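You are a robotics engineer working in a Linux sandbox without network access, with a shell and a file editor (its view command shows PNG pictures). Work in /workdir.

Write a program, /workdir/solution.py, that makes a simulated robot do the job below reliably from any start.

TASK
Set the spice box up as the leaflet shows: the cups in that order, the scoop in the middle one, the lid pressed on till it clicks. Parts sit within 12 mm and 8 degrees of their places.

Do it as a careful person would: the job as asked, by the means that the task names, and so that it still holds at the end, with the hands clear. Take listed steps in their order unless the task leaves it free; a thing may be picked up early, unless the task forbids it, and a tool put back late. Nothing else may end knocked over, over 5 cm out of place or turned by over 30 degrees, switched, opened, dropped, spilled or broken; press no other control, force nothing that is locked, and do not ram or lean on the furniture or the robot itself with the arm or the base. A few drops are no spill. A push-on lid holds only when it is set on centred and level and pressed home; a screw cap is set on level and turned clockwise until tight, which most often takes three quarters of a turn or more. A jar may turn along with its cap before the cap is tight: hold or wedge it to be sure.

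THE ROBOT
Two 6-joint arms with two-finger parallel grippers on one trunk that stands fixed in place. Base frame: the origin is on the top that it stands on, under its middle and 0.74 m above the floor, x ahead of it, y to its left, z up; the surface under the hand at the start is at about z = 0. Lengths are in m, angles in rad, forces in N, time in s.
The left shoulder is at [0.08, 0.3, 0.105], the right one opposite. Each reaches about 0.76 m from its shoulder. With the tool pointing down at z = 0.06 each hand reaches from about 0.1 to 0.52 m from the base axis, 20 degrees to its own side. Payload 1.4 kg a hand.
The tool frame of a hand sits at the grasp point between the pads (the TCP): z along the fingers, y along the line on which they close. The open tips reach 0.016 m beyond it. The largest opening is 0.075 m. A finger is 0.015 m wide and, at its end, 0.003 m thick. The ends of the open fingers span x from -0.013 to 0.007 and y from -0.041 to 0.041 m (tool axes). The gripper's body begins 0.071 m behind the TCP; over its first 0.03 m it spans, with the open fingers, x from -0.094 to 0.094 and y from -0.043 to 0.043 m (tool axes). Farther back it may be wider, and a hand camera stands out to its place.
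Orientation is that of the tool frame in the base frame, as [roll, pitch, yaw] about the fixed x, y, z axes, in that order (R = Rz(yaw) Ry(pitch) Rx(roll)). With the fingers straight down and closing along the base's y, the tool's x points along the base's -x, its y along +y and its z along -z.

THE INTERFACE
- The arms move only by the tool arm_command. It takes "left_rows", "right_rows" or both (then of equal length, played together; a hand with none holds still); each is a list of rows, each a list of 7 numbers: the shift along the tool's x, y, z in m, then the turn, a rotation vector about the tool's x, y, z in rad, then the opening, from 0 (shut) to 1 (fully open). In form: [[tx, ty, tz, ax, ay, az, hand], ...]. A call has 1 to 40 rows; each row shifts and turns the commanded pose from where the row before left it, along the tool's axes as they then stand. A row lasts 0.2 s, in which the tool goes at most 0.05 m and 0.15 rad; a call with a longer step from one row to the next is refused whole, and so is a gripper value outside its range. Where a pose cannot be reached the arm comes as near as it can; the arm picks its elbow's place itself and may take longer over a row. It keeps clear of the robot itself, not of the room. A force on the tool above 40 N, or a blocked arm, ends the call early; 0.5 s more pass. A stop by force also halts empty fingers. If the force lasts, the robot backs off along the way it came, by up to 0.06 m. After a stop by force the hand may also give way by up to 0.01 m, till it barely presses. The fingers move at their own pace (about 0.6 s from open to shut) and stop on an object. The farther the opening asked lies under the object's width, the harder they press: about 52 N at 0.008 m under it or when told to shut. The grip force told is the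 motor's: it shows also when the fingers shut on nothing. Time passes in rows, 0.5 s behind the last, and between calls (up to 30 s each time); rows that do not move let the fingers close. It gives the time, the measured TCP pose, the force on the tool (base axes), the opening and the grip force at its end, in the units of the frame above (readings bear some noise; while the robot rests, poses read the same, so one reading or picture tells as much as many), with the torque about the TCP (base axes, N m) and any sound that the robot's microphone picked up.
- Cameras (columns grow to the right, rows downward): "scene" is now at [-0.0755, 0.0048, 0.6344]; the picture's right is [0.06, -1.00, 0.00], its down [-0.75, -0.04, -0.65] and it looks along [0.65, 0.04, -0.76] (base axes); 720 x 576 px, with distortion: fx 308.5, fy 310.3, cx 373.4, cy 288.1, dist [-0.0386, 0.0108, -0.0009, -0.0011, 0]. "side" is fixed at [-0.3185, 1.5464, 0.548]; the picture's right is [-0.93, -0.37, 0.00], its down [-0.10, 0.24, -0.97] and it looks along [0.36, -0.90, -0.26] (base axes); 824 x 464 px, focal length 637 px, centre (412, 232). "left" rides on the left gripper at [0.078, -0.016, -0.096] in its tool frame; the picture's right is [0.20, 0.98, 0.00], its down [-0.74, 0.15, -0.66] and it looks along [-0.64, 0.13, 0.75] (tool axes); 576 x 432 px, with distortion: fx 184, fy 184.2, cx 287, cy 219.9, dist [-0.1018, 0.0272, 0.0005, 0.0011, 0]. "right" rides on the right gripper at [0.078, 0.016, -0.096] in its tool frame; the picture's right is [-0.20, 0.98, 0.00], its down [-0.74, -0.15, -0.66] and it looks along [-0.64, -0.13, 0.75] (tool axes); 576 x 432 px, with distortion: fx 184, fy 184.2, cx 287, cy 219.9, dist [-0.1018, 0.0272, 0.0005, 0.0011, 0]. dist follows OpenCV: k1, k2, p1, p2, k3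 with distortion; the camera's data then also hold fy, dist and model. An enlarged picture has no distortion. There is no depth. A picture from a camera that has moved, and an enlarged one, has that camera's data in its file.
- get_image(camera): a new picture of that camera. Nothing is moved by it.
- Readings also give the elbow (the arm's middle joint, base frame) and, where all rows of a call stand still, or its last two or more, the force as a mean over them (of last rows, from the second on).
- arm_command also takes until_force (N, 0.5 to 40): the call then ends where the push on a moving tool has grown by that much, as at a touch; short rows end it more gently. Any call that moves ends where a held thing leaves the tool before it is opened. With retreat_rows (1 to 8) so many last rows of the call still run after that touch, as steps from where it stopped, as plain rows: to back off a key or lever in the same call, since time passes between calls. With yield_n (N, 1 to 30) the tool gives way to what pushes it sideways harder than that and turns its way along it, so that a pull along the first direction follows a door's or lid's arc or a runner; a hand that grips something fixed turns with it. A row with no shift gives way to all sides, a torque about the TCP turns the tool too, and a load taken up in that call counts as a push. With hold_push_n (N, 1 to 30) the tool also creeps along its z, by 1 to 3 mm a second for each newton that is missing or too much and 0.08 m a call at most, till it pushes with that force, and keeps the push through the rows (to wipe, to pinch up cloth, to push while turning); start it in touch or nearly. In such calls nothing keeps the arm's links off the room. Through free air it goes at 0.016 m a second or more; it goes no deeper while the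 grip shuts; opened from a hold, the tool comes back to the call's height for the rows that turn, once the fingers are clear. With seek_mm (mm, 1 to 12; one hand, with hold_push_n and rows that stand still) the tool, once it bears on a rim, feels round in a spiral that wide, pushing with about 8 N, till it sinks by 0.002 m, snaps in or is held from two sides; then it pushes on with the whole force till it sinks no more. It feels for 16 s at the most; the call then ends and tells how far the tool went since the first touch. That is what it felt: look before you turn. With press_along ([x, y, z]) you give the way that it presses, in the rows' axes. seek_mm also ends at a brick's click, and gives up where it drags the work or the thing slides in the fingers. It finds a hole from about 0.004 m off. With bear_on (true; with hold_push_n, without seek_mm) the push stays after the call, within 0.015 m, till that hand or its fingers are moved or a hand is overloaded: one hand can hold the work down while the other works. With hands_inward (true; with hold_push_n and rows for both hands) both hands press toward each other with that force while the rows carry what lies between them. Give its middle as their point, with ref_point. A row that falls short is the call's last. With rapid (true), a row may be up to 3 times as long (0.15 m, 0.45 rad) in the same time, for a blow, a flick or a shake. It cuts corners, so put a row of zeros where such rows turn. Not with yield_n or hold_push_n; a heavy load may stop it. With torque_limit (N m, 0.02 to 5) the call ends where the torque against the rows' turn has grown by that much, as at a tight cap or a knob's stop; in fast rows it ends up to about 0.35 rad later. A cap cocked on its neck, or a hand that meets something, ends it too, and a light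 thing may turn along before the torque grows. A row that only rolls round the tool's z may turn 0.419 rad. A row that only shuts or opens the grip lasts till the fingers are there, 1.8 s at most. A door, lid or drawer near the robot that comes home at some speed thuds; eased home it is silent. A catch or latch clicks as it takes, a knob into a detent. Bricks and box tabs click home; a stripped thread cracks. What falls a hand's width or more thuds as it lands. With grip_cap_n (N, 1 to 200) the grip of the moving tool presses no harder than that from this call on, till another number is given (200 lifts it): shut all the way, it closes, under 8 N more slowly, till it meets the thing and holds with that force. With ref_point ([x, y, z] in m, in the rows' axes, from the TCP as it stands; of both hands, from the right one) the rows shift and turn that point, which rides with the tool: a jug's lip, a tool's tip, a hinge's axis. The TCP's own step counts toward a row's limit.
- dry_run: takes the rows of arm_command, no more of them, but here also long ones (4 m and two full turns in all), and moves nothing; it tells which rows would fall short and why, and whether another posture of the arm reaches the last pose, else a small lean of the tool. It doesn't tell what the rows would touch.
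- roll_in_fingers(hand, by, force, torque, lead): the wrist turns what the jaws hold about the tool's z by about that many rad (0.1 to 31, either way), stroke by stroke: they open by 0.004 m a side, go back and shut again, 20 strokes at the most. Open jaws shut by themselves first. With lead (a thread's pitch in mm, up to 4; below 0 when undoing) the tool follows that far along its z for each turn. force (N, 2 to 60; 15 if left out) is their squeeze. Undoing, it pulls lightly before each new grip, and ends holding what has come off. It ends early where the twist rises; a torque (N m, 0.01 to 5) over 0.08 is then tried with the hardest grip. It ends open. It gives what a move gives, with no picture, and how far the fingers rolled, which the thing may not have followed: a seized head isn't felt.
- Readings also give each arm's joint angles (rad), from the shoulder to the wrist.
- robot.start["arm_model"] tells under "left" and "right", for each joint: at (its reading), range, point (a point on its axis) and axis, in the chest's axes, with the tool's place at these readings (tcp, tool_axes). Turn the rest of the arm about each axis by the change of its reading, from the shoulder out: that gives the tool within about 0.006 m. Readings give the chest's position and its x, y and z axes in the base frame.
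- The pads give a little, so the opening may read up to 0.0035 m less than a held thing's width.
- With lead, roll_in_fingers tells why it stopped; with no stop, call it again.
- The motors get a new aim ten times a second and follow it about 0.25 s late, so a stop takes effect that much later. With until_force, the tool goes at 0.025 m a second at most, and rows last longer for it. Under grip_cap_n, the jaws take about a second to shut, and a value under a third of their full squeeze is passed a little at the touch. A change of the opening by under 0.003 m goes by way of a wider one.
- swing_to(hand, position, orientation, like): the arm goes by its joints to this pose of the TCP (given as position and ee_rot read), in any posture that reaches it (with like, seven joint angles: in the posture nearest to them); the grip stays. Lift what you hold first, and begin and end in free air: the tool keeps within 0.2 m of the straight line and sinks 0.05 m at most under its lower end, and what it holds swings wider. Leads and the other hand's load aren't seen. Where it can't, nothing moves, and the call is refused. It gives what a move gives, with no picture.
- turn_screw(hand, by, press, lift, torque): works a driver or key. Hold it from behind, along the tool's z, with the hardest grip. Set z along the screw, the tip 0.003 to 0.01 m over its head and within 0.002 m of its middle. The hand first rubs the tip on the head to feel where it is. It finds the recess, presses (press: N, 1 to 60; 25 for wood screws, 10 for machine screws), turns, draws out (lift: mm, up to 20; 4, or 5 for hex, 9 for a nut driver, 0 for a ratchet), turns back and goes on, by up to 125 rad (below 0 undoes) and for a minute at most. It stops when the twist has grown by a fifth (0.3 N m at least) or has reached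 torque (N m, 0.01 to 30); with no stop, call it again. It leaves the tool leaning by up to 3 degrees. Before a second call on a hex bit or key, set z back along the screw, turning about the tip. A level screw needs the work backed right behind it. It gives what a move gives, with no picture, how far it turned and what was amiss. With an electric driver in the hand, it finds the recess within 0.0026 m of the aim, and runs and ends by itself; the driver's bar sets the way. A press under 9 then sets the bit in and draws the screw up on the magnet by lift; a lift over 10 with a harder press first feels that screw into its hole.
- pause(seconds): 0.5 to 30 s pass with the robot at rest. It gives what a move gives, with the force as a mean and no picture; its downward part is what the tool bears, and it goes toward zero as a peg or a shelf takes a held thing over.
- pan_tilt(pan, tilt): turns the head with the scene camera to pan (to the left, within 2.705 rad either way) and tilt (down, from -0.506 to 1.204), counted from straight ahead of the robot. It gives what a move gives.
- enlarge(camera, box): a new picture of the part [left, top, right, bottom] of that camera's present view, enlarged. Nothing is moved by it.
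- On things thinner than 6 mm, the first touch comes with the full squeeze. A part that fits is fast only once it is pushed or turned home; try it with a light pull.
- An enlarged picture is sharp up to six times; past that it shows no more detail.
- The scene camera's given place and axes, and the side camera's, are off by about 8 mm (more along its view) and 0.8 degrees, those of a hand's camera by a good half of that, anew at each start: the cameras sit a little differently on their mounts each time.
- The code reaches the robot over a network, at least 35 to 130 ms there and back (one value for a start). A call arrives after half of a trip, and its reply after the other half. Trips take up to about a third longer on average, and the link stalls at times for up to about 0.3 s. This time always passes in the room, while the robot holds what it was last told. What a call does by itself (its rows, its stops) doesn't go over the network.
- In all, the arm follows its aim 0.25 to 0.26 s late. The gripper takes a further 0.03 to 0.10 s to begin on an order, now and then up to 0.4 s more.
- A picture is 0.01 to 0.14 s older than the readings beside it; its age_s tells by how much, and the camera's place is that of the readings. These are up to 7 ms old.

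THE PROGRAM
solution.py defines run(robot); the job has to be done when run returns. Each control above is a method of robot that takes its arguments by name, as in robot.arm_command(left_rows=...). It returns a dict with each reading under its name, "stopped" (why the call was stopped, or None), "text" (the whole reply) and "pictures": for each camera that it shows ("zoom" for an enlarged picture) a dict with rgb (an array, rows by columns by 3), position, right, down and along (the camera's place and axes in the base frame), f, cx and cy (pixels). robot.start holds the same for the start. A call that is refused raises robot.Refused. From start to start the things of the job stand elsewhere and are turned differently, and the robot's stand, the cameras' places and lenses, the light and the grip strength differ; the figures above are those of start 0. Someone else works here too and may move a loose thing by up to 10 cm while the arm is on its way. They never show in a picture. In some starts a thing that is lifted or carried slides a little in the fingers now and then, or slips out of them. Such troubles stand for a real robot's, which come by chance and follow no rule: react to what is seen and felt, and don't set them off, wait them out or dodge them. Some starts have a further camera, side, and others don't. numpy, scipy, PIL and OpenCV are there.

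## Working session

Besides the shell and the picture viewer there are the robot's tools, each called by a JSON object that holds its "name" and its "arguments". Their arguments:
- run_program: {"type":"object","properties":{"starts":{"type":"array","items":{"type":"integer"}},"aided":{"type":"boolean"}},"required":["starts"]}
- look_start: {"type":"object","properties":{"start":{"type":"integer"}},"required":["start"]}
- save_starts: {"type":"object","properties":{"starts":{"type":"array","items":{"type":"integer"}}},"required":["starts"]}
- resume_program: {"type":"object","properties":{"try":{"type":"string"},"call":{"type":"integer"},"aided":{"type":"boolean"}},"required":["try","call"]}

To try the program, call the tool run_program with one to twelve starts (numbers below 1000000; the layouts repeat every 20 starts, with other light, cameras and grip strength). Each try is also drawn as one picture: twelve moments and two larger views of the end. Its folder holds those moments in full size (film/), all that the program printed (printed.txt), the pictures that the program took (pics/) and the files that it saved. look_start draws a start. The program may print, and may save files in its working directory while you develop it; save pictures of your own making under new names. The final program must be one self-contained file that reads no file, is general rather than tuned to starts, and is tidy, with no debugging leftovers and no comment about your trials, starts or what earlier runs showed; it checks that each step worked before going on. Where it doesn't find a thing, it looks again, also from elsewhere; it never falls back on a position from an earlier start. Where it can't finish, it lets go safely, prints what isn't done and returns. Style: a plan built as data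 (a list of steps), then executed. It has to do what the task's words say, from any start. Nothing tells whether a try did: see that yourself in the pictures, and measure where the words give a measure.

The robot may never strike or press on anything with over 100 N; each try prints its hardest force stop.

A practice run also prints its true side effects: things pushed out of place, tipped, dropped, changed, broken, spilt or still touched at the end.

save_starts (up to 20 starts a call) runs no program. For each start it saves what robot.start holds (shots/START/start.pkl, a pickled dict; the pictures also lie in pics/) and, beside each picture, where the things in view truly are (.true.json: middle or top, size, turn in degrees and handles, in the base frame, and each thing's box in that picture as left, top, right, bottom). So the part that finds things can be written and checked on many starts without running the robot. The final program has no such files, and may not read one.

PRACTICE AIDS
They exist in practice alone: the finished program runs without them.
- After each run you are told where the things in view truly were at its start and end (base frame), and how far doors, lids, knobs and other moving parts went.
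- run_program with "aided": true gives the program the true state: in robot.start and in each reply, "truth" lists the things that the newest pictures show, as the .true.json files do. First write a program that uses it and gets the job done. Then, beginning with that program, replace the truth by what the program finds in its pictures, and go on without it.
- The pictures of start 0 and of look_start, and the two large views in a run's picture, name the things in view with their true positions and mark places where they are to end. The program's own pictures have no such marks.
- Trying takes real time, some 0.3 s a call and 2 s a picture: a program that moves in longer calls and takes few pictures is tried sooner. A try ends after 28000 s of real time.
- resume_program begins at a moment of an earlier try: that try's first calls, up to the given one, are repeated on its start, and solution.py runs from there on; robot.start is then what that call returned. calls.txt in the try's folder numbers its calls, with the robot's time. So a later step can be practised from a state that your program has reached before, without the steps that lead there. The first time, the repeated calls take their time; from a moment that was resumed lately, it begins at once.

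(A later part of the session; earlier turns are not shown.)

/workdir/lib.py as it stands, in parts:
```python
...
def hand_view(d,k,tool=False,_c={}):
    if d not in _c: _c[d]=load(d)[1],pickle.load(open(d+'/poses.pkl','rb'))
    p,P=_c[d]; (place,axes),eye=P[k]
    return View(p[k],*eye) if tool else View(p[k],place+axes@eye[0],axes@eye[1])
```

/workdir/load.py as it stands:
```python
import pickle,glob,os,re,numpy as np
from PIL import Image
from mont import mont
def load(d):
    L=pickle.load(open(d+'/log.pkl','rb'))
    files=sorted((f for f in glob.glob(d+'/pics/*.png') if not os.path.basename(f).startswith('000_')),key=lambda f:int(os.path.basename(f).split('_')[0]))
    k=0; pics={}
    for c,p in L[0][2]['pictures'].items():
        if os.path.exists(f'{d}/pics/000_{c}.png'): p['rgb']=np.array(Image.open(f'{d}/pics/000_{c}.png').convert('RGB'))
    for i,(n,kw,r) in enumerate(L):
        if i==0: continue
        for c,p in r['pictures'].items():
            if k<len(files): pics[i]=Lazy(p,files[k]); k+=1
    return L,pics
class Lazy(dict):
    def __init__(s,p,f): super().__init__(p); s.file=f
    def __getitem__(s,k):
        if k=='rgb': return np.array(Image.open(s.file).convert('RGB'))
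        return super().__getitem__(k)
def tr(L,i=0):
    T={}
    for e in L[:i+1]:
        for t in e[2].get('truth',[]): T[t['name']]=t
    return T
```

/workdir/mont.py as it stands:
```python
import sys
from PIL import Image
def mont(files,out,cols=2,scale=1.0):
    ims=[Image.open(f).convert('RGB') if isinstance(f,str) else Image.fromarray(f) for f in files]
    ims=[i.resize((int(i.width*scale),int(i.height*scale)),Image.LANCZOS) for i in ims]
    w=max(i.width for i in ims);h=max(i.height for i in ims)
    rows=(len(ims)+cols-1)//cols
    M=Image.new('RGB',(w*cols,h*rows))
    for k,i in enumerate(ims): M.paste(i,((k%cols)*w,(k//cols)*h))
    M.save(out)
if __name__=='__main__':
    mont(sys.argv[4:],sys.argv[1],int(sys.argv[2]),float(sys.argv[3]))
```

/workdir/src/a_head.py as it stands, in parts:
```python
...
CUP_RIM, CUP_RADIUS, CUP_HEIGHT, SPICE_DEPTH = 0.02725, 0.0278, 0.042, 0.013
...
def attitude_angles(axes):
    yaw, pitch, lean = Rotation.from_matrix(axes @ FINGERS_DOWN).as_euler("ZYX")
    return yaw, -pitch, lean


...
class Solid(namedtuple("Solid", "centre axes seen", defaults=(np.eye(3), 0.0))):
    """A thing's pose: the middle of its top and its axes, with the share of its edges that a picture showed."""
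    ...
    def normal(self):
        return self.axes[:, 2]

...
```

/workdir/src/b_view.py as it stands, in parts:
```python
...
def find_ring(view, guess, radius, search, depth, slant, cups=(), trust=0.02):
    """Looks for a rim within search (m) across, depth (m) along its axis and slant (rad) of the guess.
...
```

```bash
cd /workdir && awk -F'[][ ]' '($2>=117 && $2<=142) || ($2>=224 && $2<=260) || $2>=455' runs/015_start9/log.txt | cut -c1-200; echo;  awk -F'[][ ]' '($2>=211)' runs/015_start1/log.txt | cut -c1-200 | head -40
```

```text
[117 162s]   sight tin 2.365 [-1.4  -0.91 -2.4 ] [-0.24  0.84] 0.863
[117 162s]   SEATED mustard [0.18 0.03 0.  ] true [-29 -51  -4] tilt 0
[117 162s] TAKE pink salt left cost 0.3 tilt 14 yaw 20 Grip(cost=0, point=(0, 0, 0), depth=0.012, facing=None, slide=0, width=0.055, opening=0.072)
[119 170s]   sight pink salt 0.99 [ 4.62  4.18 -3.76] [ 0.66 -0.18]
[121 172s]   sight pink salt 0.979 [0.17 0.05 0.02] [-0.04 -0.23]
[123 175s]   down pink salt short 0.707 [0.96 0.05 0.71]
[124 179s] TROUBLE the pink salt is not in the fingers
[138 186s]   survey cups [1.   0.96 1.   0.98 1.   0.97 0.79] [0.2  0.08 0.17 0.06 0.09 0.04 0.09]
[139 186s]   survey lid 0.8148148 0.8138804 [ 0.39 -0.28  0.04]
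[140 186s]   survey scoop 0.7448083 [ 0.21 -0.24  0.01]
[140 186s] SURVEY tin [  6 -14   0] turm [  8 -14   0] chil [  9 -15   0] coco [  9 -15   0] must [  8 -15   0] pink [  1 -16   2] card [  4 -17   2] cumi [  5 -14   2] lid [ 10 -15  -1] scoo [  8 -14
[140 186s] TAKE pink salt left cost 0.6 tilt 20 yaw 20 Grip(cost=0.4, point=(0, 0, 0), depth=0.012, facing=None, slide=0.004, width=0.055, opening=0.072)
[142 201s]   sight pink salt 1.0 [ 2.56  1.86 -2.34] [0.2 0.2]
[224 341s]   sight tin 3.49 [ 1.89  2.38 -0.4 ] [ 0.09 -0.66] 2.395
[224 341s]   SEATED cumin [-0.6  0.5  0. ] true [25 53 -4] tilt 0
[226 341s] TAKE scoop right cost 1.2 tilt 14 yaw 287 Grip(cost=0, point=(0.02, 0, 0), depth=0.006, facing=3.141592653589793, slide=0, width=0.0075, opening=0.016)
[229 360s]   sight scoop 0.92358804 [-7.56 -0.37 -3.12] [ 1.51 -0.27]
[231 366s]   sight scoop 0.5860585 [  5.01 -11.75 -11.4 ] [1.11 1.26]
[233 369s]   sight scoop 0.5854077 [0.43 0.49 0.89] [0.14 2.7 ]
[235 374s] STOPPED stopped in row 2 (right hand): the force on the tool changed by as much as was asked; the commanded pose now lies on the row's line, as far along as the tool got
[236 375s] STOPPED stopped in row 2 (right hand): the force on the tool changed by as much as was asked; the commanded pose now lies on the row's line, as far along as the tool got
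[237 376s] STOPPED stopped in row 1 (right hand): the force on the tool changed by as much as was asked; the commanded pose now lies on the row's line, as far along as the tool got
[237 376s]   down scoop short 7.367 [-0.48 -0.89  7.37]
[237 376s] TROUBLE the fingers met something beside the scoop
[251 386s]   survey cups [1.  1.  1.  1.  1.  1.  0.8] [0.19 0.09 0.17 0.07 0.05 0.04 0.07]
[252 386s]   survey lid 0.8148148 0.81383187 [ 0.39 -0.28  0.04]
[253 386s]   survey scoop 0.7167225 [ 0.2  -0.25  0.01]
[253 386s] SURVEY tin [  6 -14   0] turm [  8 -14   0] chil [  9 -14   0] coco [ 10 -15   0] must [  8 -15   0] pink [  8 -15   0] card [  8 -14   0] cumi [  8 -14   0] lid [ 10 -15  -1] scoo [  8 -15
[455 506s]   sight scoop 0.6768726 [ 0.32 -0.77  0.38] [ 0.06 -0.48]
[455 506s]   SEATED scoop [-0.46 -0.36 -0.09] [-0.05  0.48 -1.48] true [-1 11 -5] tilt 0 yaw -88
[455 506s] TAKE lid right cost 0.0 tilt 20 yaw 0 Grip(cost=0, point=(0, 0, 0), depth=0.017, facing=None, slide=0, width=0.032, opening=0.055)
[458 524s]   sight lid 0.78533095 [-3.82 -1.4  -2.41] [0.85 0.66]
[460 526s]   sight lid 0.72054344 [ 1.38  1.81 -0.04] [0.82 0.83]
[462 529s]   down lid short 0.541 [-0.74  0.03  0.54]
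[464 531s]     held lid 0.6181425 gap 31.1 [-0.89 -0.72 -0.5 ] [-0.39  1.77 -0.  ] true [ 10 -14  -1]
[465 533s] DELIVER lid cost 0.0 yaw 40
[467 535s]   sight tin 2.438 [0.18 2.17 0.39] [1.35 0.61] 5.168
[468 535s]     held lid 0.43324953 gap 31.2 [ 0.36  0.24 -0.52] [-0.53 -0.32 -0.  ] true [  8 -15   2]
[470 541s]     held lid 0.4089533 gap 31.2 [-0.06  0.11  0.01] [-0.59 -0.28 -0.  ] true [  8 -14   0]
[471 541s]     track 3.031 [ 0.98 -0.92 -1.31] [0.04 0.27] 5.483
[471 541s]   line lid [-0.92 -0.19 11.55] slant 0.57 true [-4  0 48] tilt 0
[472 543s]   lowered lid short 1.232 [2.3 0.7 4.9] true [-1  0 30] tilt 0
[473 546s]   press 15 [ 1.5   1.22 27.76] [-2.2 -2.1 14.3] true [ 0  1 30] tilt 0
[474 548s] SOUND heard snap
[474 548s]   press 22 [ 1.66  0.6  25.71] [-2.3 -4.  22.7] true [ 0  0 28] tilt 0
[475 549s] STOPPED stopped in row 1 (right hand): the force on the tool passed its limit at 40 N (the readings are from after the stop); the commanded pose is now the measured one
[478 552s]   sight tin 2.885 [-1.81  1.74  1.1 ] [-0.19 -0.19] 5.572
[480 562s] END turm [ 0  0 -4] tilt 0 chil [58  2 -4] tilt 0 coco [ 31 -52  -4] tilt 0 must [-29 -51  -4] tilt 0 pink [-58  -1  -4] tilt 0 card [-33  51  -4] tilt 0 cumi [25 53 -4] tilt 0 scoo [-1 11 

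[211 298s]   sight tin 2.698 [ 1.91  0.71 -0.46] [ 0.16 -0.38] 1.225
[211 298s]   SEATED cumin [-1.09 -0.28  0.  ] true [27 51 -4] tilt 0
[255 298s] TAKE scoop right cost 5.1 tilt 20 yaw 53 Grip(cost=0, point=(0.02, 0, 0), depth=0.006, facing=0, slide=0, width=0.0075, opening=0.016)
[258 327s]   sight scoop 0.94728214 [ 11.54 -16.37  -1.56] [-4.97 -1.54]
[260 332s]   sight scoop 0.78472084 [0.04 1.33 0.34] [-4.28 -2.52]
[262 337s] STOPPED stopped in row 2 (right hand): the force on the tool changed by as much as was asked; the commanded pose now lies on the row's line, as far along as the tool got
[263 338s] STOPPED stopped in row 1 (right hand): the force on the tool changed by as much as was asked; the commanded pose now lies on the row's line, as far along as the tool got
[263 338s]   down scoop short 5.214 [-0.87 -0.32  5.21]
[263 338s] TROUBLE the fingers met something beside the scoop
[276 346s]   survey cups [0.98 0.98 0.95 0.97 0.99 0.94 0.73] [0.14 0.09 0.22 0.09 0.1  0.07 0.07]
[277 346s]   survey lid 0.81787676 0.8157006 [ 0.4  -0.27  0.02]
[278 346s]   survey scoop 0.89441615 [ 0.23 -0.33 -0.01]
[278 346s] SURVEY tin [-17  21   0] turm [-15  20   0] chil [-16  21   0] coco [-17  22   0] must [-15  21   0] pink [-14  20   0] card [-13  20   0] cumi [-14  19   0] lid [-24  28  -1] scoo [-19  30
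[370 346s] TAKE scoop right cost 6.2 tilt 20 yaw 53 Grip(cost=1, point=(0, 0, 0), depth=0.006, facing=0, slide=0, width=0.024, opening=0.033)
[372 378s]   sight scoop 0.94672745 [ 10.97 -17.62  -0.98] [-3.51 -1.5 ]
[374 382s]   sight scoop 0.83100426 [0.2  1.69 0.16] [-3.66 -1.61]
[376 387s] STOPPED stopped in row 2 (right hand): the force on the tool changed by as much as was asked; the commanded pose now lies on the row's line, as far along as the tool got
[377 388s] STOPPED stopped in row 1 (right hand): the force on the tool changed by as much as was asked; the commanded pose now lies on the row's line, as far along as the tool got
[377 388s]   down scoop short 3.738 [0.15 0.26 3.74]
[377 388s] TROUBLE the fingers met something beside the scoop
[392 397s]   survey cups [0.97 0.98 0.96 0.97 0.98 0.94 0.74] [0.14 0.09 0.21 0.08 0.1  0.06 0.07]
[393 397s]   survey lid 0.8148148 0.81688106 [ 0.4  -0.27  0.02]
[394 397s]   survey scoop 0.89928645 [ 0.23 -0.33 -0.01]
[394 397s] SURVEY tin [-17  21   0] turm [-15  20   0] chil [-16  21   0] coco [-17  22   0] must [-15  21   0] pink [-14  20   0] card [-13  20   0] cumi [-14  19   0] lid [-24  28  -1] scoo [-19  30
[497 397s] TAKE scoop right cost 6.8 tilt 8 yaw -38 Grip(cost=1, point=(0.01, 0, 0), depth=0.006, facing=-1.5707963267948966, slide=0, width=0.044, opening=0.054)
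[499 427s]   sight scoop 0.8754362 [ 13.52 -17.77  -4.02] [-5.   -1.87]
[501 431s]   sight scoop 0.85077107 [-1.25  1.7   2.7 ] [-4.01 -2.52]
[503 434s] STOPPED stopped in row 2 (right hand): the force on the tool changed by as much as was asked; the commanded pose now lies on the row's line, as far along as the tool got
[504 436s] STOPPED stopped in row 1 (right hand): the force on the tool changed by as much as was asked; the commanded pose now lies on the row's line, as far along as the tool got
[504 436s]   down scoop short 4.501 [-1.54  0.85  4.5 ]
[504 436s] TROUBLE the fingers met something beside the scoop
[519 443s]   survey cups [0.97 0.98 0.95 0.97 0.98 0.93 0.74] [0.15 0.08 0.22 0.08 0.11 0.08 0.07]
[520 443s]   survey lid 0.8181818 0.8164616 [ 0.4  -0.27  0.02]
[521 443s]   survey scoop 0.8994884 [ 0.23 -0.33 -0.01]
[521 443s] SURVEY tin [-17  21   0] turm [-15  20   0] chil [-16  21   0] coco [-17  22   0] must [-15  21   0] pink [-14  20   0] card [-13  20   0] cumi [-14  19   0] lid [-24  29  -1] scoo [-19  30
[650 443s] TAKE scoop right cost 9.1 tilt 20 yaw 52 Grip(cost=0, point=(0.02, 0, 0), depth=0.006, facing=0, slide=0, width=0.0075, opening=0.016)
[652 479s]   sight scoop 0.9289153 [ 11.04 -16.81  -1.29] [-4.28 -1.51]
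[654 484s]   sight scoop 0.7945711 [ 0.21  1.64 -0.06] [-3.91 -2.3 ]
[656 489s] STOPPED stopped in row 2 (right hand): the force on the tool changed by as much as was asked; the commanded pose now lies on the row's line, as far along as the tool got
[657 490s] STOPPED stopped in row 1 (right hand): the force on the tool changed by as much as was asked; the commanded pose now lies on the row's line, as far along as the tool got
```

```bash
cd /workdir && python - <<'E'
from load import *
L,p=load('runs/015_start6')
L0,p0=load('runs/015_start0')
L1,p1=load('runs/015_start1')
L9,p9=load('runs/015_start9')
mont([p[28]['rgb'],p[30]['rgb'],p0[121]['rgb'],p1[258]['rgb'],p1[260]['rgb'],p1[501]['rgb'],p9[229]['rgb'],p9[231]['rgb'],p9[233]['rgb']],'/tmp/m.png',3,0.75)
for k in (121,122,123,124,125):
    n,kw,r=L9[k]; print(k,n,{a:(b if not a.endswith('rows') else np.round(b,4).tolist()) for a,b in kw.items()},[r.get('left_'+x) for x in ('position','grip_width','gripper_force','ft_force')],r.get('t'))
for k in (472,473,474,475,476):
    n,kw,r=L9[k]; print(k,n,{a:(b if not a.endswith('rows') else np.round(b,4).tolist()[:2]) for a,b in kw.items()},[r.get('right_'+x) for x in ('position','ee_rot','grip_width','gripper_force','ft_force')],r.get('t'))
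print(L9[474][2]['text']); print(L9[475][2]['text'])
E
```

```text
121 enlarge {'camera': 'left', 'box': [235, 138, 352, 226]} [None, None, None, None] None
122 arm_command {'left_rows': [[0.0, 0.0, 0.0, 0.0, 0.0, 0.0, 0.96]]} [[0.3575, 0.4212, 0.0724], 0.0717, 0.0, [1.1, 0.9, 0.7]] 173.2
123 arm_command {'left_rows': [[0.0014, -0.0005, 0.0084, -0.0023, -0.0028, 0.0021, 0.96], [0.0015, -0.0005, 0.0084, -0.0023, -0.0028, 0.0021, 0.96], [0.0015, -0.0005, 0.0084, -0.0023, -0.0028, 0.0021, 0.96]], 'until_force': 12} [[0.3605, 0.4216, 0.0477], 0.0717, 0.1, [0.1, -0.3, 1.8]] 174.8
124 arm_command {'left_rows': [[0.0, 0.0, 0.0, 0.0, 0.0, 0.0, 0.0]], 'grip_cap_n': 25} [[0.3602, 0.4222, 0.0475], 0.0, 0.0, [0.4, -0.1, 0.4]] 178.8
125 arm_command {'left_rows': [[0.0, 0.0, 0.0, 0.0, 0.0, 0.0, 0.08]]} [[0.3602, 0.4222, 0.0475], 0.0058, 0.1, [-0.4, 0.2, 0.2]] 179.8
472 arm_command {'right_rows': [[0.0032, -0.0004, 0.0097, -0.0028, 0.0039, 0.0013, 0.0], [0.0032, -0.0005, 0.0097, -0.0028, 0.0039, 0.0013, 0.0]], 'until_force': 12} [[0.3206, -0.0377, 0.0776], [3.122, 0.356, -2.425], 0.0312, 45.1, [2.3, 0.7, 4.9]] 543.1
473 arm_command {'right_rows': [[0.0, 0.0, 0.0, 0.0, 0.0, 0.0, 0.0], [0.0, 0.0, 0.0, 0.0, 0.0, 0.0, 0.0]], 'hold_push_n': 15, 'press_along': [0.3708244498298194, -0.008428218629305477, 0.9286647363495333]} [[0.3203, -0.0367, 0.0761], [3.12, 0.364, -2.424], 0.0312, 45.1, [-2.2, -2.1, 14.3]] 545.7
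474 arm_command {'right_rows': [[0.0, 0.0, 0.0, 0.0, 0.0, 0.0, 0.0], [0.0, 0.0, 0.0, 0.0, 0.0, 0.0, 0.0]], 'hold_push_n': 22, 'press_along': [0.37814985678766444, -0.010631595939064471, 0.9256833448751562]} [[0.3205, -0.0373, 0.074], [3.121, 0.37, -2.424], 0.0312, 44.9, [-2.3, -4.0, 22.7]] 548.3
475 arm_command {'right_rows': [[0.0, 0.0, 0.0, 0.0, 0.0, 0.0, 0.496]]} [[0.322, -0.0387, 0.0708], [3.128, 0.367, -2.425], 0.0446, 0.1, [-0.2, -0.2, 1.3]] 549.1
476 arm_command {'right_rows': [[-0.0045, 0.0002, -0.0117, 0.0, 0.0, 0.0, 0.496], [-0.0045, 0.0002, -0.0117, 0.0, 0.0, 0.0, 0.496]]} [[0.3218, -0.038, 0.1186], [3.121, 0.365, -2.426], 0.0368, 0.1, [0.1, -0.3, -0.4]] 550.5
t: 548.3
left_position: [-0.0501, 0.6067, 0.2033]
left_ee_rot: [3.098, 0.44, -1.264]
left_ft_force: [0.1, 0.7, -0.5]
left_mean force: [-0.19, 0.48, 0.18]
left_torque: [0.02, -0.03, -0.03]
left_grip_width: 0.0747
left_gripper_force: 0.0
left_joint angles: [-1.894, 0.003, 0.0, 1.525, 1.173, 1.607, -0.014]
left_elbow: [0.0555, 0.3196, 0.3694]
right_position: [0.3205, -0.0373, 0.074]
right_ee_rot: [3.121, 0.37, -2.424]
right_ft_force: [-2.3, -4.0, 22.7]
right_mean force: [-2.59, -2.87, 20.71]
right_torque: [-0.17, -0.04, -0.07]
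right_grip_width: 0.0312
right_gripper_force: 44.9
right_joint angles: [0.784, 0.216, 0.0, 1.791, 0.764, 1.574, 0.063]
right_elbow: [0.1157, -0.2474, 0.3624]
right joints allow a turn about the tool's z of: [2.094, -2.094]
chest position: [-0.0001, 0.0001, 0.1051]
chest axes: [[1.0, 0.0, 0.0002], [0.0, 1.0, 0.0], [-0.0002, 0.0, 1.0]]
head pan, tilt: [0.063, 0.948]
heard: snap
t: 549.1
left_position: [-0.05, 0.6068, 0.2033]
left_ee_rot: [3.098, 0.44, -1.264]
left_ft_force: [-0.3, -0.9, -0.9]
left_mean force: [-0.31, 0.77, 0.1]
left_torque: [-0.01, 0.0, -0.01]
left_grip_width: 0.0747
left_gripper_force: 0.0
left_joint angles: [-1.894, 0.003, 0.0, 1.525, 1.171, 1.607, -0.016]
left_elbow: [0.0555, 0.3196, 0.3694]
right_position: [0.322, -0.0387, 0.0708]
right_ee_rot: [3.128, 0.367, -2.425]
right_ft_force: [-0.2, -0.2, 1.3]
right_mean force: [-2.3, -1.77, 19.89]
right_torque: [-0.04, -0.04, -0.04]
right_grip_width: 0.0446
right_gripper_force: 0.1
right_joint angles: [0.782, 0.222, 0.0, 1.798, 0.757, 1.58, 0.059]
right_elbow: [0.1163, -0.245, 0.3635]
right joints allow a turn about the tool's z of: [2.094, -2.094]
chest position: [-0.0001, 0.0001, 0.1051]
chest axes: [[1.0, 0.0, 0.0], [0.0, 1.0, 0.0], [0.0, 0.0, 1.0]]
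head pan, tilt: [0.063, 0.948]
stops so far: 1, the hardest at 40 N
stopped in row 1 (right hand): the force on the tool passed its limit at 40 N (the readings are from after the stop); the commanded pose is now the measured one
```

View /tmp/m.png

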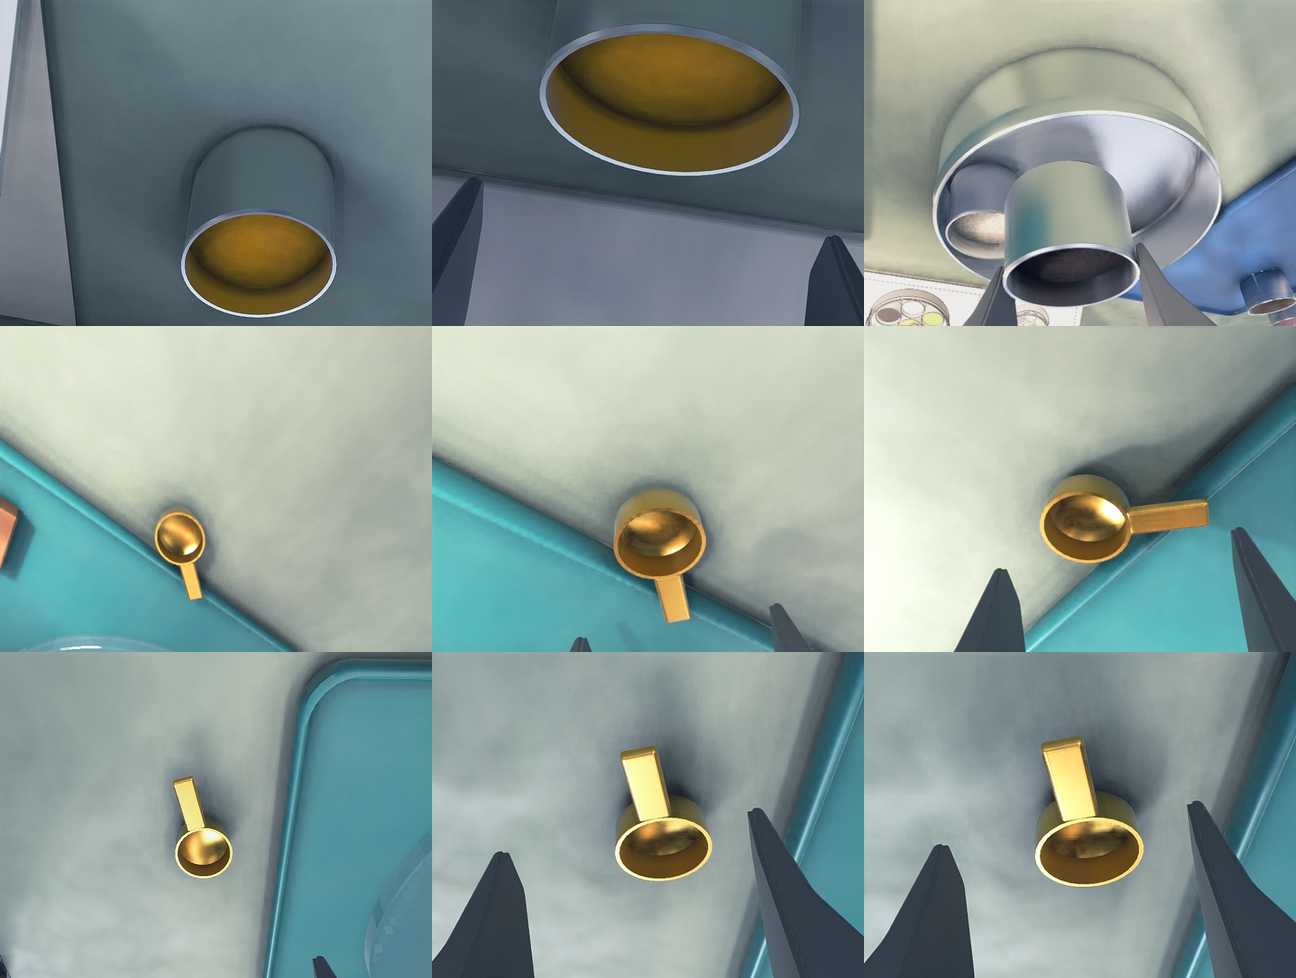

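```bash
cd /workdir && python - <<'E'
from lib import *
L,p=load('runs/015_start6')
P=pickle.load(open('runs/015_start6/poses.pkl','rb'))
for k in (27,29,45,47,64,66):
    n,kw,r=L[k]; print(k,n,np.round(kw['left_rows'],4).tolist()[-6:] if k in(29,47) else len(kw['left_rows']),'\n   ',[r.get('left_'+x) for x in ('position','ee_rot','joint angles','ft_force')],r.get('t'))
    print('   tool',P[k+1][0][0],np.degrees(attitude_angles(P[k+1][0][1])))
    print('   ',r['text'][-200:].split('head pan')[-1])
for k in (28,30,46,48):
    v=hand_view('runs/015_start6',k)
    f=find_ring(v,Solid(np.array([0.618,0.279,0.044])),CUP_RIM,0.035,0.03,0.1); print(k,f.centre,f.seen,np.degrees(f.normal[:2]))
L,p=load('runs/015_start9')
for k in (119,121,126,127,128,129,138):
    t=tr(L,k)['pink salt cup']; print(k,L[k][0],t['centre'])
E
```

```text
27 arm_command 19 
    [[0.6085, 0.2784, 0.141], [-3.103, 0.643, -3.13], [0.033, 0.719, 0.0, 0.867, 0.911, 1.559, 0.037], [-5.2, -0.3, -0.8]] 50.9
   tool [0.6103 0.2777 0.1209] [-0.4447 30.8708  0.0632]
    , tilt: [0.024, 0.949]
29 arm_command [[0.0052, 0.0055, 0.0071, 0.0018, -0.0029, 0.0067, 0.96], [0.0052, 0.0054, 0.007, 0.0018, -0.0029, 0.0067, 0.96], [0.0053, 0.0054, 0.007, 0.0018, -0.0029, 0.0067, 0.96], [0.0054, 0.0054, 0.007, 0.0018, -0.0029, 0.0067, 0.96], [0.0, 0.0, 0.0, -0.0, 0.0, 0.0, 0.96], [-0.0063, -0.0061, -0.002, -0.0196, -0.0291, -0.0147, 0.96]] 
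    [[0.6086, 0.299, 0.0996], [-3.124, 0.667, 3.133], [-0.005, 0.663, 0.0, 1.136, 0.675, 1.545, -0.012], [4.2, 1.1, 1.2]] 53.1
   tool [0.6055 0.2907 0.0693] [ 0.0816 28.8854 -0.114 ]
    , tilt: [0.024, 0.949]
45 arm_command 32 
    [[0.6118, 0.2862, 0.1507], [-3.115, 0.693, -3.14], [0.021, 0.679, 0.0, 0.92, 0.852, 1.559, 0.017], [-4.7, -0.3, -2.1]] 82.9
   tool [0.6128 0.2783 0.1199] [ 0.5122 30.4102 -0.314 ]
    , tilt: [0.024, 0.949]
47 arm_command [[0.0064, 0.0034, 0.007, 0.0023, 0.008, 0.0036, 0.96], [0.0064, 0.0033, 0.0071, 0.0023, 0.008, 0.0036, 0.96], [0.0063, 0.0033, 0.0071, 0.0023, 0.008, 0.0036, 0.96], [0.0063, 0.0033, 0.0072, 0.0023, 0.008, 0.0036, 0.96], [0.0, 0.0, 0.0, 0.0, -0.0, -0.0, 0.96], [-0.0064, -0.006, -0.002, -0.02, -0.0288, -0.0146, 0.96]] 
    [[0.6095, 0.3004, 0.0974], [-3.129, 0.656, 3.121], [-0.007, 0.679, 0.0, 1.115, 0.691, 1.541, -0.023], [-1.1, 0.1, -2.2]] 85.3
   tool [0.6079 0.2851 0.0694] [-0.6588 28.9789 -0.0294]
    , tilt: [0.024, 0.949]
64 arm_command 32 
    [[0.6118, 0.2944, 0.1501], [-3.119, 0.683, 3.138], [0.003, 0.691, 0.0, 0.897, 0.871, 1.548, 0.0], [-4.3, 0.3, -2.6]] 112.9
   tool [0.6136 0.2793 0.1215] [ 0.2315 30.5344 -0.3891]
    , tilt: [0.024, 0.949]
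66 arm_command 7 
    [[0.61, 0.3002, 0.0979], [-3.131, 0.662, 3.124], [-0.007, 0.674, 0.0, 1.124, 0.682, 1.545, -0.019], [5.2, 0.3, 1.2]] 115.0
   tool [0.6084 0.2826 0.0697] [-0.5826 29.0001  0.2928]
    , tilt: [0.024, 0.949]
28 [0.626  0.2974 0.0553] 0.9375 [-3.3197 -0.7498]
30 [0.6081 0.2905 0.0315] 0.7708333333333334 [3.1674 0.2386]
46 [0.6164 0.2911 0.0404] 0.875 [ 0.6274 -0.0126]
48 [0.61   0.2839 0.0332] 0.78125 [2.5363 0.2465]
119 enlarge [0.362, 0.42, 0.021]
121 enlarge [0.362, 0.42, 0.021]
126 arm_command [0.44, 0.451, 0.021]
127 arm_command [0.44, 0.451, 0.021]
128 get_image [0.44, 0.451, 0.021]
129 enlarge [0.44, 0.451, 0.021]
138 enlarge [0.44, 0.451, 0.021]
```

```bash
cd /workdir && for s in 0 1 2 4 9; do echo "== $s"; awk '/TAKE/{n=0; printf "\n%s %s %s %s|", $4,$5,$9,$11} /  sight [a-su-z]|  sight tu/{n++; if(n>=1){ $1="";$2="";$3="";$4=""; printf "%s |", $0}}' runs/015_start$s/log.txt | sed 's/  */ /g; s/salt//g' | cut -c1-230; echo; done
```

```text
== 0

turmeric left 25 -10| 0.938 [ 4.87 1.59 -6.72] [ 0.63 -0.41] | 0.885 [-0.95 -0.16 1.09] [-1.1 -0.01] |
chilli left 20 -20| 1.0 [-2.23 -0.87 -0.69] [ 0.64 -0.25] | 0.979 [-0.7 -0.5 0.1] [-0.04 0.02] |
coconut left 25 -10| 1.0 [ 0.09 -0.82 -1.73] [ 0.14 -0.73] | 0.885 [-1.99 -1.16 0.34] [-0.61 -0.07] |
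mustard right 25 70| 0.979 [-1.57 1.35 11.89] [ 1.42 -0.12] | 0.844 [-1.42 0.78 1.04] [-0.13 -0.98] |
pink  tilt yaw|  1.0 [ 2.42 2.28 -5.47] [0.86 0.05] |  0.99 [-0.46 -1.3 -0.3 ] [-0.07 0.03] |
cardamom right 25 80| 1.0 [ 3.23 1.41 -0.44] [ 0.44 -0.36] | 0.979 [-2.61 1.03 -0.56] [-0.1 -0.09] | 0.979 [-0.31 0.06 -0.03] [ 0.1 -0.04] |
cumin left 25 0| 1.0 [-1.89 -0.69 -0.44] [ 0.54 -0.34] | 0.896 [-1.73 -1.12 0.02] [-1.02 -0.15] |
scoop right -8 4| 0.93132764 [0.84 5.92 2.97] [-46.73 5.79] | 0.9122032 [ 1.03 -0.44 0.76] [-47.11 5.63] | 0.9259625 [-0.04 -0.27 -0.16] [-47.04 5.74] |
scoop right -8 4| 0.91433674 [1.14 4.85 3.2 ] [-46.76 6.24] | 0.90689784 [0.71 0.48 0.57] [-47.05 5.84] | 0.9069158 [-0.05 0.02 -0.16] [-47.04 5.77] |
scoop right 14 30| 0.9341958 [-1.94 13.43 5.25] [ 0.23 -0.69] | 0.7794917 [-0.94 0.2 -0.21] [ 0.4 -0.36] | 0.7513623 [ 0.94 1.79 -1.11] [ 0.01 -0.12] |
lid right 20 0| 0.75674224 [ 1.66 4.42 -0.04] [ 0.41 -0.89] | 0.7057677 [ 0.03 0.93 -0.33] [ 0.38 -0.84] |

== 1

turmeric left 20 -10| 0.896 [ 0.63 -9.38 -1.62] [ 0.46 -0.88] | 0.99 [-1.12 0.18 -0.17] [-0.02 -0.2 ] |
chilli left 20 -20| 1.0 [ 4.69 -4.44 -2.51] [-0.32 -0.09] | 1.0 [-1.27 0.17 0.15] [-0.1 -0. ] |
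coconut left 20 20| 1.0 [-3.55 -5.16 0.54] [-0.01 0.2 ] | 0.969 [-0.78 0.04 0.12] [ 0.12 -0.13] |
mustard right 30 80| 1.0 [ 4.53 -5.43 2.98] [ 0.35 -0.96] | 0.854 [-2.77 -0.52 0.22] [-0.45 -0.61] | 0.865 [0.09 0.25 0.06] [ 0.05 -0.11] |
pink  tilt yaw|  1.0 [ 7.65 0.51 -6.97] [ 0.24 -0.32] |  0.823 [-1.53 0.21 0.11] [-1.1 -0.01] |
cardamom left 14 -30| 0.958 [ 0.5 -1.3 -0.83] [-0.16 -0.61] | 0.99 [-0.34 -0.23 -0.35] [-0.16 -0.17] |
cumin left 25 0| 1.0 [-0.94 -0.53 -0.67] [ 0.04 -0.21] | 0.896 [-1.4 -0.66 -0.38] [-0.97 -0.23] |
scoop right 20 53| 0.94728214 [ 11.54 -16.37 -1.56] [-4.97 -1.54] | 0.78472084 [0.04 1.33 0.34] [-4.28 -2.52] |
scoop right 20 53| 0.94672745 [ 10.97 -17.62 -0.98] [-3.51 -1.5 ] | 0.83100426 [0.2 1.69 0.16] [-3.66 -1.61] |
scoop right 8 -38| 0.8754362 [ 13.52 -17.77 -4.02] [-5. -1.87] | 0.85077107 [-1.25 1.7 2.7 ] [-4.01 -2.52] |
scoop right 20 52| 0.9289153 [ 11.04 -16.81 -1.29] [-4.28 -1.51] | 0.7945711 [ 0.21 1.64 -0.06] [-3.91 -2.3 ] |

== 2

turmeric left 20 50| 0.979 [ 0.31 1.15 -0.42] [ 0.43 -0.71] | 0.875 [-0.46 0.57 -0.48] [-0.43 -1.12] |
chilli left 30 0| 1.0 [ 0.11 -0.36 -4.08] [0.35 0.21] | 0.833 [-0.22 -0.59 1.03] [-0.94 -0.09] |
coconut left 25 -60| 0.927 [ 0.53 -1.44 -1.51] [ 0.9 -0.66] | 0.865 [-1.45 1.13 0.53] [-0.5 1.22] | 0.875 [ 0.14 0.18 -0.1 ] [-0.1 0.07] |
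coconut left 14 80| 1.0 [-1.88 0.84 -0.86] [ 0.67 -0.26] | 1.0 [-0.2 -0.04 0.17] [0.02 0.07] |
mustard left 14 30| 1.0 [-2.59 1.31 -0.1 ] [ 1.62 -0.2 ] | 1.0 [ 0.2 -0.48 -0.21] [ 0.03 -0.1 ] |
pink  tilt yaw|  0.99 [-0.17 -0.01 -1.02] [0.45 0.38] |  1.0 [-0.22 0.16 -0.19] [-0.21 -0.14] |  1.0 [-0.14 -0.19 0.16] [ 0.1 -0.02] |
coconut left 25 -30| 0.854 [ 1.53 0.39 -0.92] [0.29 0.07] | 0.708 [-3.7 1.45 1.49] [-1.15 2.21] | 0.708 [-0.72 0.41 0.03] [0.14 0.1 ] |
mustard right 8 80| 1.0 [-1.01 2.81 -0.21] [ 0.52 -1.08] | 0.938 [ 0.06 0.83 -0.41] [-0.11 0.06] |
pink  tilt yaw|  0.927 [-0.33 3.87 -0.39] [1.04 0.01] |  0.906 [-1.32 -1.38 -0.41] [-0.18 0.01] |  0.906 [-0.03 -0.21 0.16] [-0.03 0.05] |
cardamom right 25 70| 1.0 [ 4.14 -1.18 3.72] [ 0.25 -0.19] | 0.979 [-2.04 0.42 -0.02] [-0.02 -0.07] |
cumin left 14 0| 1.0 [-1.86 -3.19 1.71] [0.43 0.25] | 1.0 [-0.07 -0.97 -0.45] [-0.07 -0.09] |
scoop left 30 9| 0.9205232 [ 3.8 2.74 -1.87] [ 0.1 -1.19] | 0.8398451 [-2.88 -3.45 2.27] [ 0.58 -0.71] | 0.81762874 [0.21 0.14 0.55] [ 0.41 -0.65] | 0.628033 [ 1.96 -6.4 -6.2 ] [-1.34 0.58] |
scoop left 25 -86| 0.79249364 [-0.86 7.58 4.9 ] [ 0.29 -0.07] | 0.69178003 [-0.08 -0.95 -0.52] [0.15 0.21] | 0.65438735 [ 0.28 0.86 -0.65] [-0.05 -0.48] |
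lid right 20 20| 0.7424422 [ 1.76 -5.61 -0.79] [0.77 0.68] | 0.72283477 [-0.15 1.62 0.03] [0.63 0.8 ] |

== 4

turmeric right 20 80| 0.99 [-3.79 2.03 2.28] [ 0.75 -0.54] | 1.0 [-1.66 -0.13 -0.42] [-0.04 -0.04] |
chilli left 30 -20| 1.0 [ 6.72 -1.24 -4.29] [ 0.61 -0.28] | 0.875 [-0.08 -0.54 0.69] [-0.99 -0.01] |
chilli right 20 50| 1.0 [8.15 2.83 0.27] [0.07 0.2 ] | 1.0 [-0.37 -0.5 0.2 ] [ 0.08 -0.06] |
coconut right 25 50| 0.99 [ 0.98 -0.82 2.13] [-0.78 0.06] | 0.875 [-2.3 -0.41 1.22] [-0.85 -0.83] |
mustard right 14 70| 1.0 [-2.87 -1.54 0.38] [1.22 0.5 ] | 1.0 [-1.5 -0.01 0.25] [ 0.04 -0.02] | 1.0 [-0.04 0.01 -0.21] [0.02 0.08] |
pink  tilt yaw|  1.0 [-6.43 1.25 -1.21] [ 1.08 -0.02] |  0.875 [-1.02 -1.17 0.08] [-0.77 0.2 ] |
cardamom left 25 -10| 1.0 [-4.03 3.45 -2.75] [ 0.82 -1.12] | 0.844 [ 0.06 -1.39 -0.45] [-1.24 -0.36] | 0.865 [ 0.4 -0.12 0.46] [-0.17 0.21] |
cumin right 14 70| 1.0 [0.8 2.05 0.31] [ 0.1 -0.22] | 1.0 [-1.61 -0.11 -0.04] [-0.04 0.05] |
scoop left 35 -111| 0.8459291 [-3.71 -6.33 0.28] [-0.14 1.06] | 0.7355644 [-3.63 -8.14 -2.46] [-0.86 0.89] | 0.7323045 [1. 2.48 1.86] [1.51 0.03] | 0.7348033 [ 0.03 0.65 -0.32] [ 1.57 -0.17] | 0.646685 [-1.24 3.3 1.43] [-0. -0.33]
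lid right 20 -20| 0.7973024 [ 0.86 -10.16 -1.22] [ 0.25 -0.06] | 0.7350392 [0.75 1.2 0.55] [0.64 0.08] | 0.72252834 [-0.2 -0.16 -0.23] [0.55 0.04] |

== 9

turmeric left 20 0| 0.958 [-1.82 3.2 -1.47] [ 0.83 -0.89] | 1.0 [-0.56 -0.21 -0.17] [-0.03 -0.13] |
chilli left 20 -20| 1.0 [-2.18 -0.33 -1.02] [ 0.59 -0.11] | 1.0 [-0.57 -0.32 -0.12] [-0.18 -0.03] |
coconut left 25 -30| 0.99 [-0.03 1.74 0.59] [ 0.28 -0.65] | 0.865 [-1.67 0.24 0.09] [-0.94 0.14] |
mustard left 25 -20| 1.0 [2.02 2.79 0.9 ] [ 0.03 -0.42] | 1.0 [-0.25 -1.23 -0.27] [-0.04 0.03] |
pink  tilt yaw|  0.99 [ 4.62 4.18 -3.76] [ 0.66 -0.18] |  0.979 [0.17 0.05 0.02] [-0.04 -0.23] |
pink  tilt yaw|  1.0 [ 2.56 1.86 -2.34] [0.2 0.2] |  1.0 [ 0.45 -0.31 0.27] [-0.02 -0.12] |
cardamom right 25 80| 1.0 [8.2 6.62 9.05] [ 0.22 -1.15] | 0.854 [-1.84 0.28 0.98] [-0.27 -1.15] |
cumin left 25 -30| 1.0 [ 0.85 0.05 -5.15] [-0.29 -0.36] | 0.875 [-2.37 -2.34 -0.14] [-0.92 0.27] | 0.896 [ 0.04 -0.2 0.09] [-0.02 0.13] |
scoop right 14 287| 0.92358804 [-7.56 -0.37 -3.12] [ 1.51 -0.27] | 0.5860585 [ 5.01 -11.75 -11.4 ] [1.11 1.26] | 0.5854077 [0.43 0.49 0.89] [0.14 2.7 ] |
scoop right 20 94| 0.8436215 [-0.07 2.39 -1.77] [-0.45 0.86] | 0.67808867 [ 0.41 2.08 -0.43] [-0.03 -0.28] | 0.6856035 [ 0.18 -0.6 0.16] [ 0.05 -0.11] |
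scoop left 20 0| 0.8525846 [ 0.85 1.85 -2.9 ] [ 1.09 -2.71] | 0.8598176 [-5.14 -1.18 7.49] [1.61 0.81] | 0.8391148 [ 0.07 -0.27 0.22] [1.77 0.74] | 0.6768726 [ 0.32 -0.77 0.38] [ 0.06 -0.48] |
lid right 20 0| 0.78533095 [-3.82 -1.4 -2.41] [0.85 0.66] | 0.72054344 [ 1.38 1.81 -0.04] [0.82 0.83] |
```

```bash
cd /workdir && awk -F'[][ ]' '($2>=121 && $2<=280)' runs/015_start2/log.txt | cut -c1-170 | grep -v survey
```

```text
[121 110s] TAKE coconut left cost 1.3 tilt 25 yaw -60 Grip(cost=0, point=(0, 0, 0), depth=0.012, facing=None, slide=0, width=0.055, opening=0.072)
[123 120s]   sight coconut 0.927 [ 0.53 -1.44 -1.51] [ 0.9  -0.66]
[125 122s]   sight coconut 0.865 [-1.45  1.13  0.53] [-0.5   1.22]
[127 124s]   sight coconut 0.875 [ 0.14  0.18 -0.1 ] [-0.1   0.07]
[130 127s]   down coconut short 4.798 [-0.22  0.07  4.8 ]
[130 127s] TROUBLE the fingers met something beside the coconut
[143 138s] SURVEY tin [-3  2  0] turm [-1  2  0] chil [0 2 0] coco [-4  2  2] must [-3  4  2] pink [-3  3  2] card [-3  2  2] cumi [ 0  4 -2] lid [-2  1 -1] scoo [-3  2  
[232 138s] TAKE coconut left cost 2.8 tilt 14 yaw 80 Grip(cost=0.4, point=(0, 0, 0), depth=0.012, facing=None, slide=0.004, width=0.055, opening=0.072)
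[234 158s]   sight coconut 1.0 [-1.88  0.84 -0.86] [ 0.67 -0.26]
[236 160s]   sight coconut 1.0 [-0.2  -0.04  0.17] [0.02 0.07]
[238 162s]   down coconut short 0.109 [-0.41  0.98  0.11]
[240 164s]     held coconut 0.875 gap 55.3 [ 0.51  0.48 -1.24] [ 1.04 -0.43 -0.  ] true [-5  2  2]
[241 166s] DELIVER coconut cost 6.1 yaw -80
[243 172s]   sight tin 0.792 [0.5  0.53 0.33] [-0.48 -0.22] -2.304
[244 172s]     held coconut 0.938 gap 55.3 [ 0.05 -0.05 -0.04] [-0.13  0.16 -0.  ] true [-2  2  0]
[246 176s]     held coconut 0.865 gap 55.3 [ 0.08 -0.03 -0.07] [-0.04  0.04 -0.  ] true [-2  2  2] t1/2
[247 176s]     track 1.021 [-1.55 -1.77  0.06] [-1.19  0.05] 0.356
[247 176s]   line coconut [-2.91  0.73  5.64] slant 2.13 true [ 25 -51  47] tilt 2
[249 178s]     held coconut 0.885 gap 55.3 [ 0.03  0.04 -0.08] [ 0.02 -0.05  0.  ] true [-2  2  1]
[250 178s]     track 1.0 [-0.23  0.28  0.53] [ 0.31 -0.46] 0.201
[250 178s]   line coconut [0.13 0.46 9.59] slant 0.432 true [ 27 -51  51] tilt 1
[252 182s]   lowered coconut short 0.787 [-2.1  1.8  0.2] true [ 27 -52  -3] tilt 1
[256 187s]   sight tin 1.281 [ 3.07 -3.36 -2.69] [-0.29  0.83] 2.564
[256 187s]   SEATED coconut [-6.34 -0.58  0.  ] true [ 23 -52  -4] tilt 0
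[256 187s] TAKE mustard left cost 1.0 tilt 14 yaw 30 Grip(cost=0.4, point=(0, 0, 0), depth=0.012, facing=None, slide=0.004, width=0.055, opening=0.072)
[258 193s]   sight mustard 1.0 [-2.59  1.31 -0.1 ] [ 1.62 -0.2 ]
[260 195s]   sight mustard 1.0 [ 0.2  -0.48 -0.21] [ 0.03 -0.1 ]
[262 198s]   down mustard short -1.155 [-0.32  0.21 -1.16]
[264 199s]     held mustard 1.0 gap 55.1 [1.41 0.53 0.64] [0.07 0.12 0.  ] true [-3  4  2]
[265 201s] DELIVER mustard cost 0.8 yaw 30
[267 206s]   sight tin 1.01 [3.41 2.7  4.72] [-0.09  0.04] 1.455
[268 206s]     held mustard 0.938 gap 55.1 [ 0.01 -0.01  0.07] [-0.09  0.11 -0.  ] true [-2  4  2]
[270 210s]     held mustard 0.969 gap 54.6 [ 1.02 -0.14 -0.18] [ 0.55 -1.39  0.  ] true [-4  3  2] t1/2
[271 210s]     track 1.125 [-0.64 -0.91 -0.22] [-0.04 -0.05] 1.023
[271 210s]   line mustard [1.28 1.94 8.7 ] slant 1.217 true [-33 -49  50] tilt 2
[273 212s]     held mustard 0.938 gap 54.6 [ 0.07  0.   -0.17] [-0.02  0.02  0.  ] true [-4  3  1]
[274 212s]     track 1.25 [-0.29 -0.   -0.34] [0.09 0.09] 1.021
[274 212s]   line mustard [-0.24 -0.11  9.37] slant 0.378 true [-34 -51  51] tilt 1
[275 215s]   lowered mustard short 1.068 [ 1.3 -2.2  2.2] true [-34 -50  -3] tilt 4
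[279 219s]   sight tin 1.635 [ 0.11 -0.44  0.39] [ 0.03 -0.08] 1.03
[279 219s]   SEATED mustard [-4.68  3.64  0.  ] true [-34 -49  -4] tilt 0
```

```bash
cd /workdir && ls runs/015_start6/film shots/6/pics; python - <<'E'
from lib import *
import glob
L,p=load('runs/015_start6')
print([ (k,L[k][0]) for k in range(9,16)])
f=sorted(glob.glob('runs/015_start6/film/*'))
mont([f[3],f[4],p[12]['rgb'],glob.glob('shots/6/pics/*left.png')[0]]+glob.glob('shots/6/pics/*side.png'),'/tmp/m.png',2,0.9)
E
```

```text
runs/015_start6/film:
00_0s.png
01_11s.png
02_17s.png
03_43s.png
04_62s.png
05_68s.png
06_95s.png
07_100s.png
08_125s.png
09_143s.png
10_155s.png
11_162s.png

shots/6/pics:
000_left.json
000_left.png
000_left.true.json
000_right.json
000_right.png
000_right.true.json
000_scene.json
000_scene.png
000_scene.true.json
000_side.json
000_side.png
000_side.true.json
[(9, 'arm_command'), (10, 'arm_command'), (11, 'arm_command'), (12, 'get_image'), (13, 'enlarge'), (14, 'enlarge'), (15, 'enlarge')]
```

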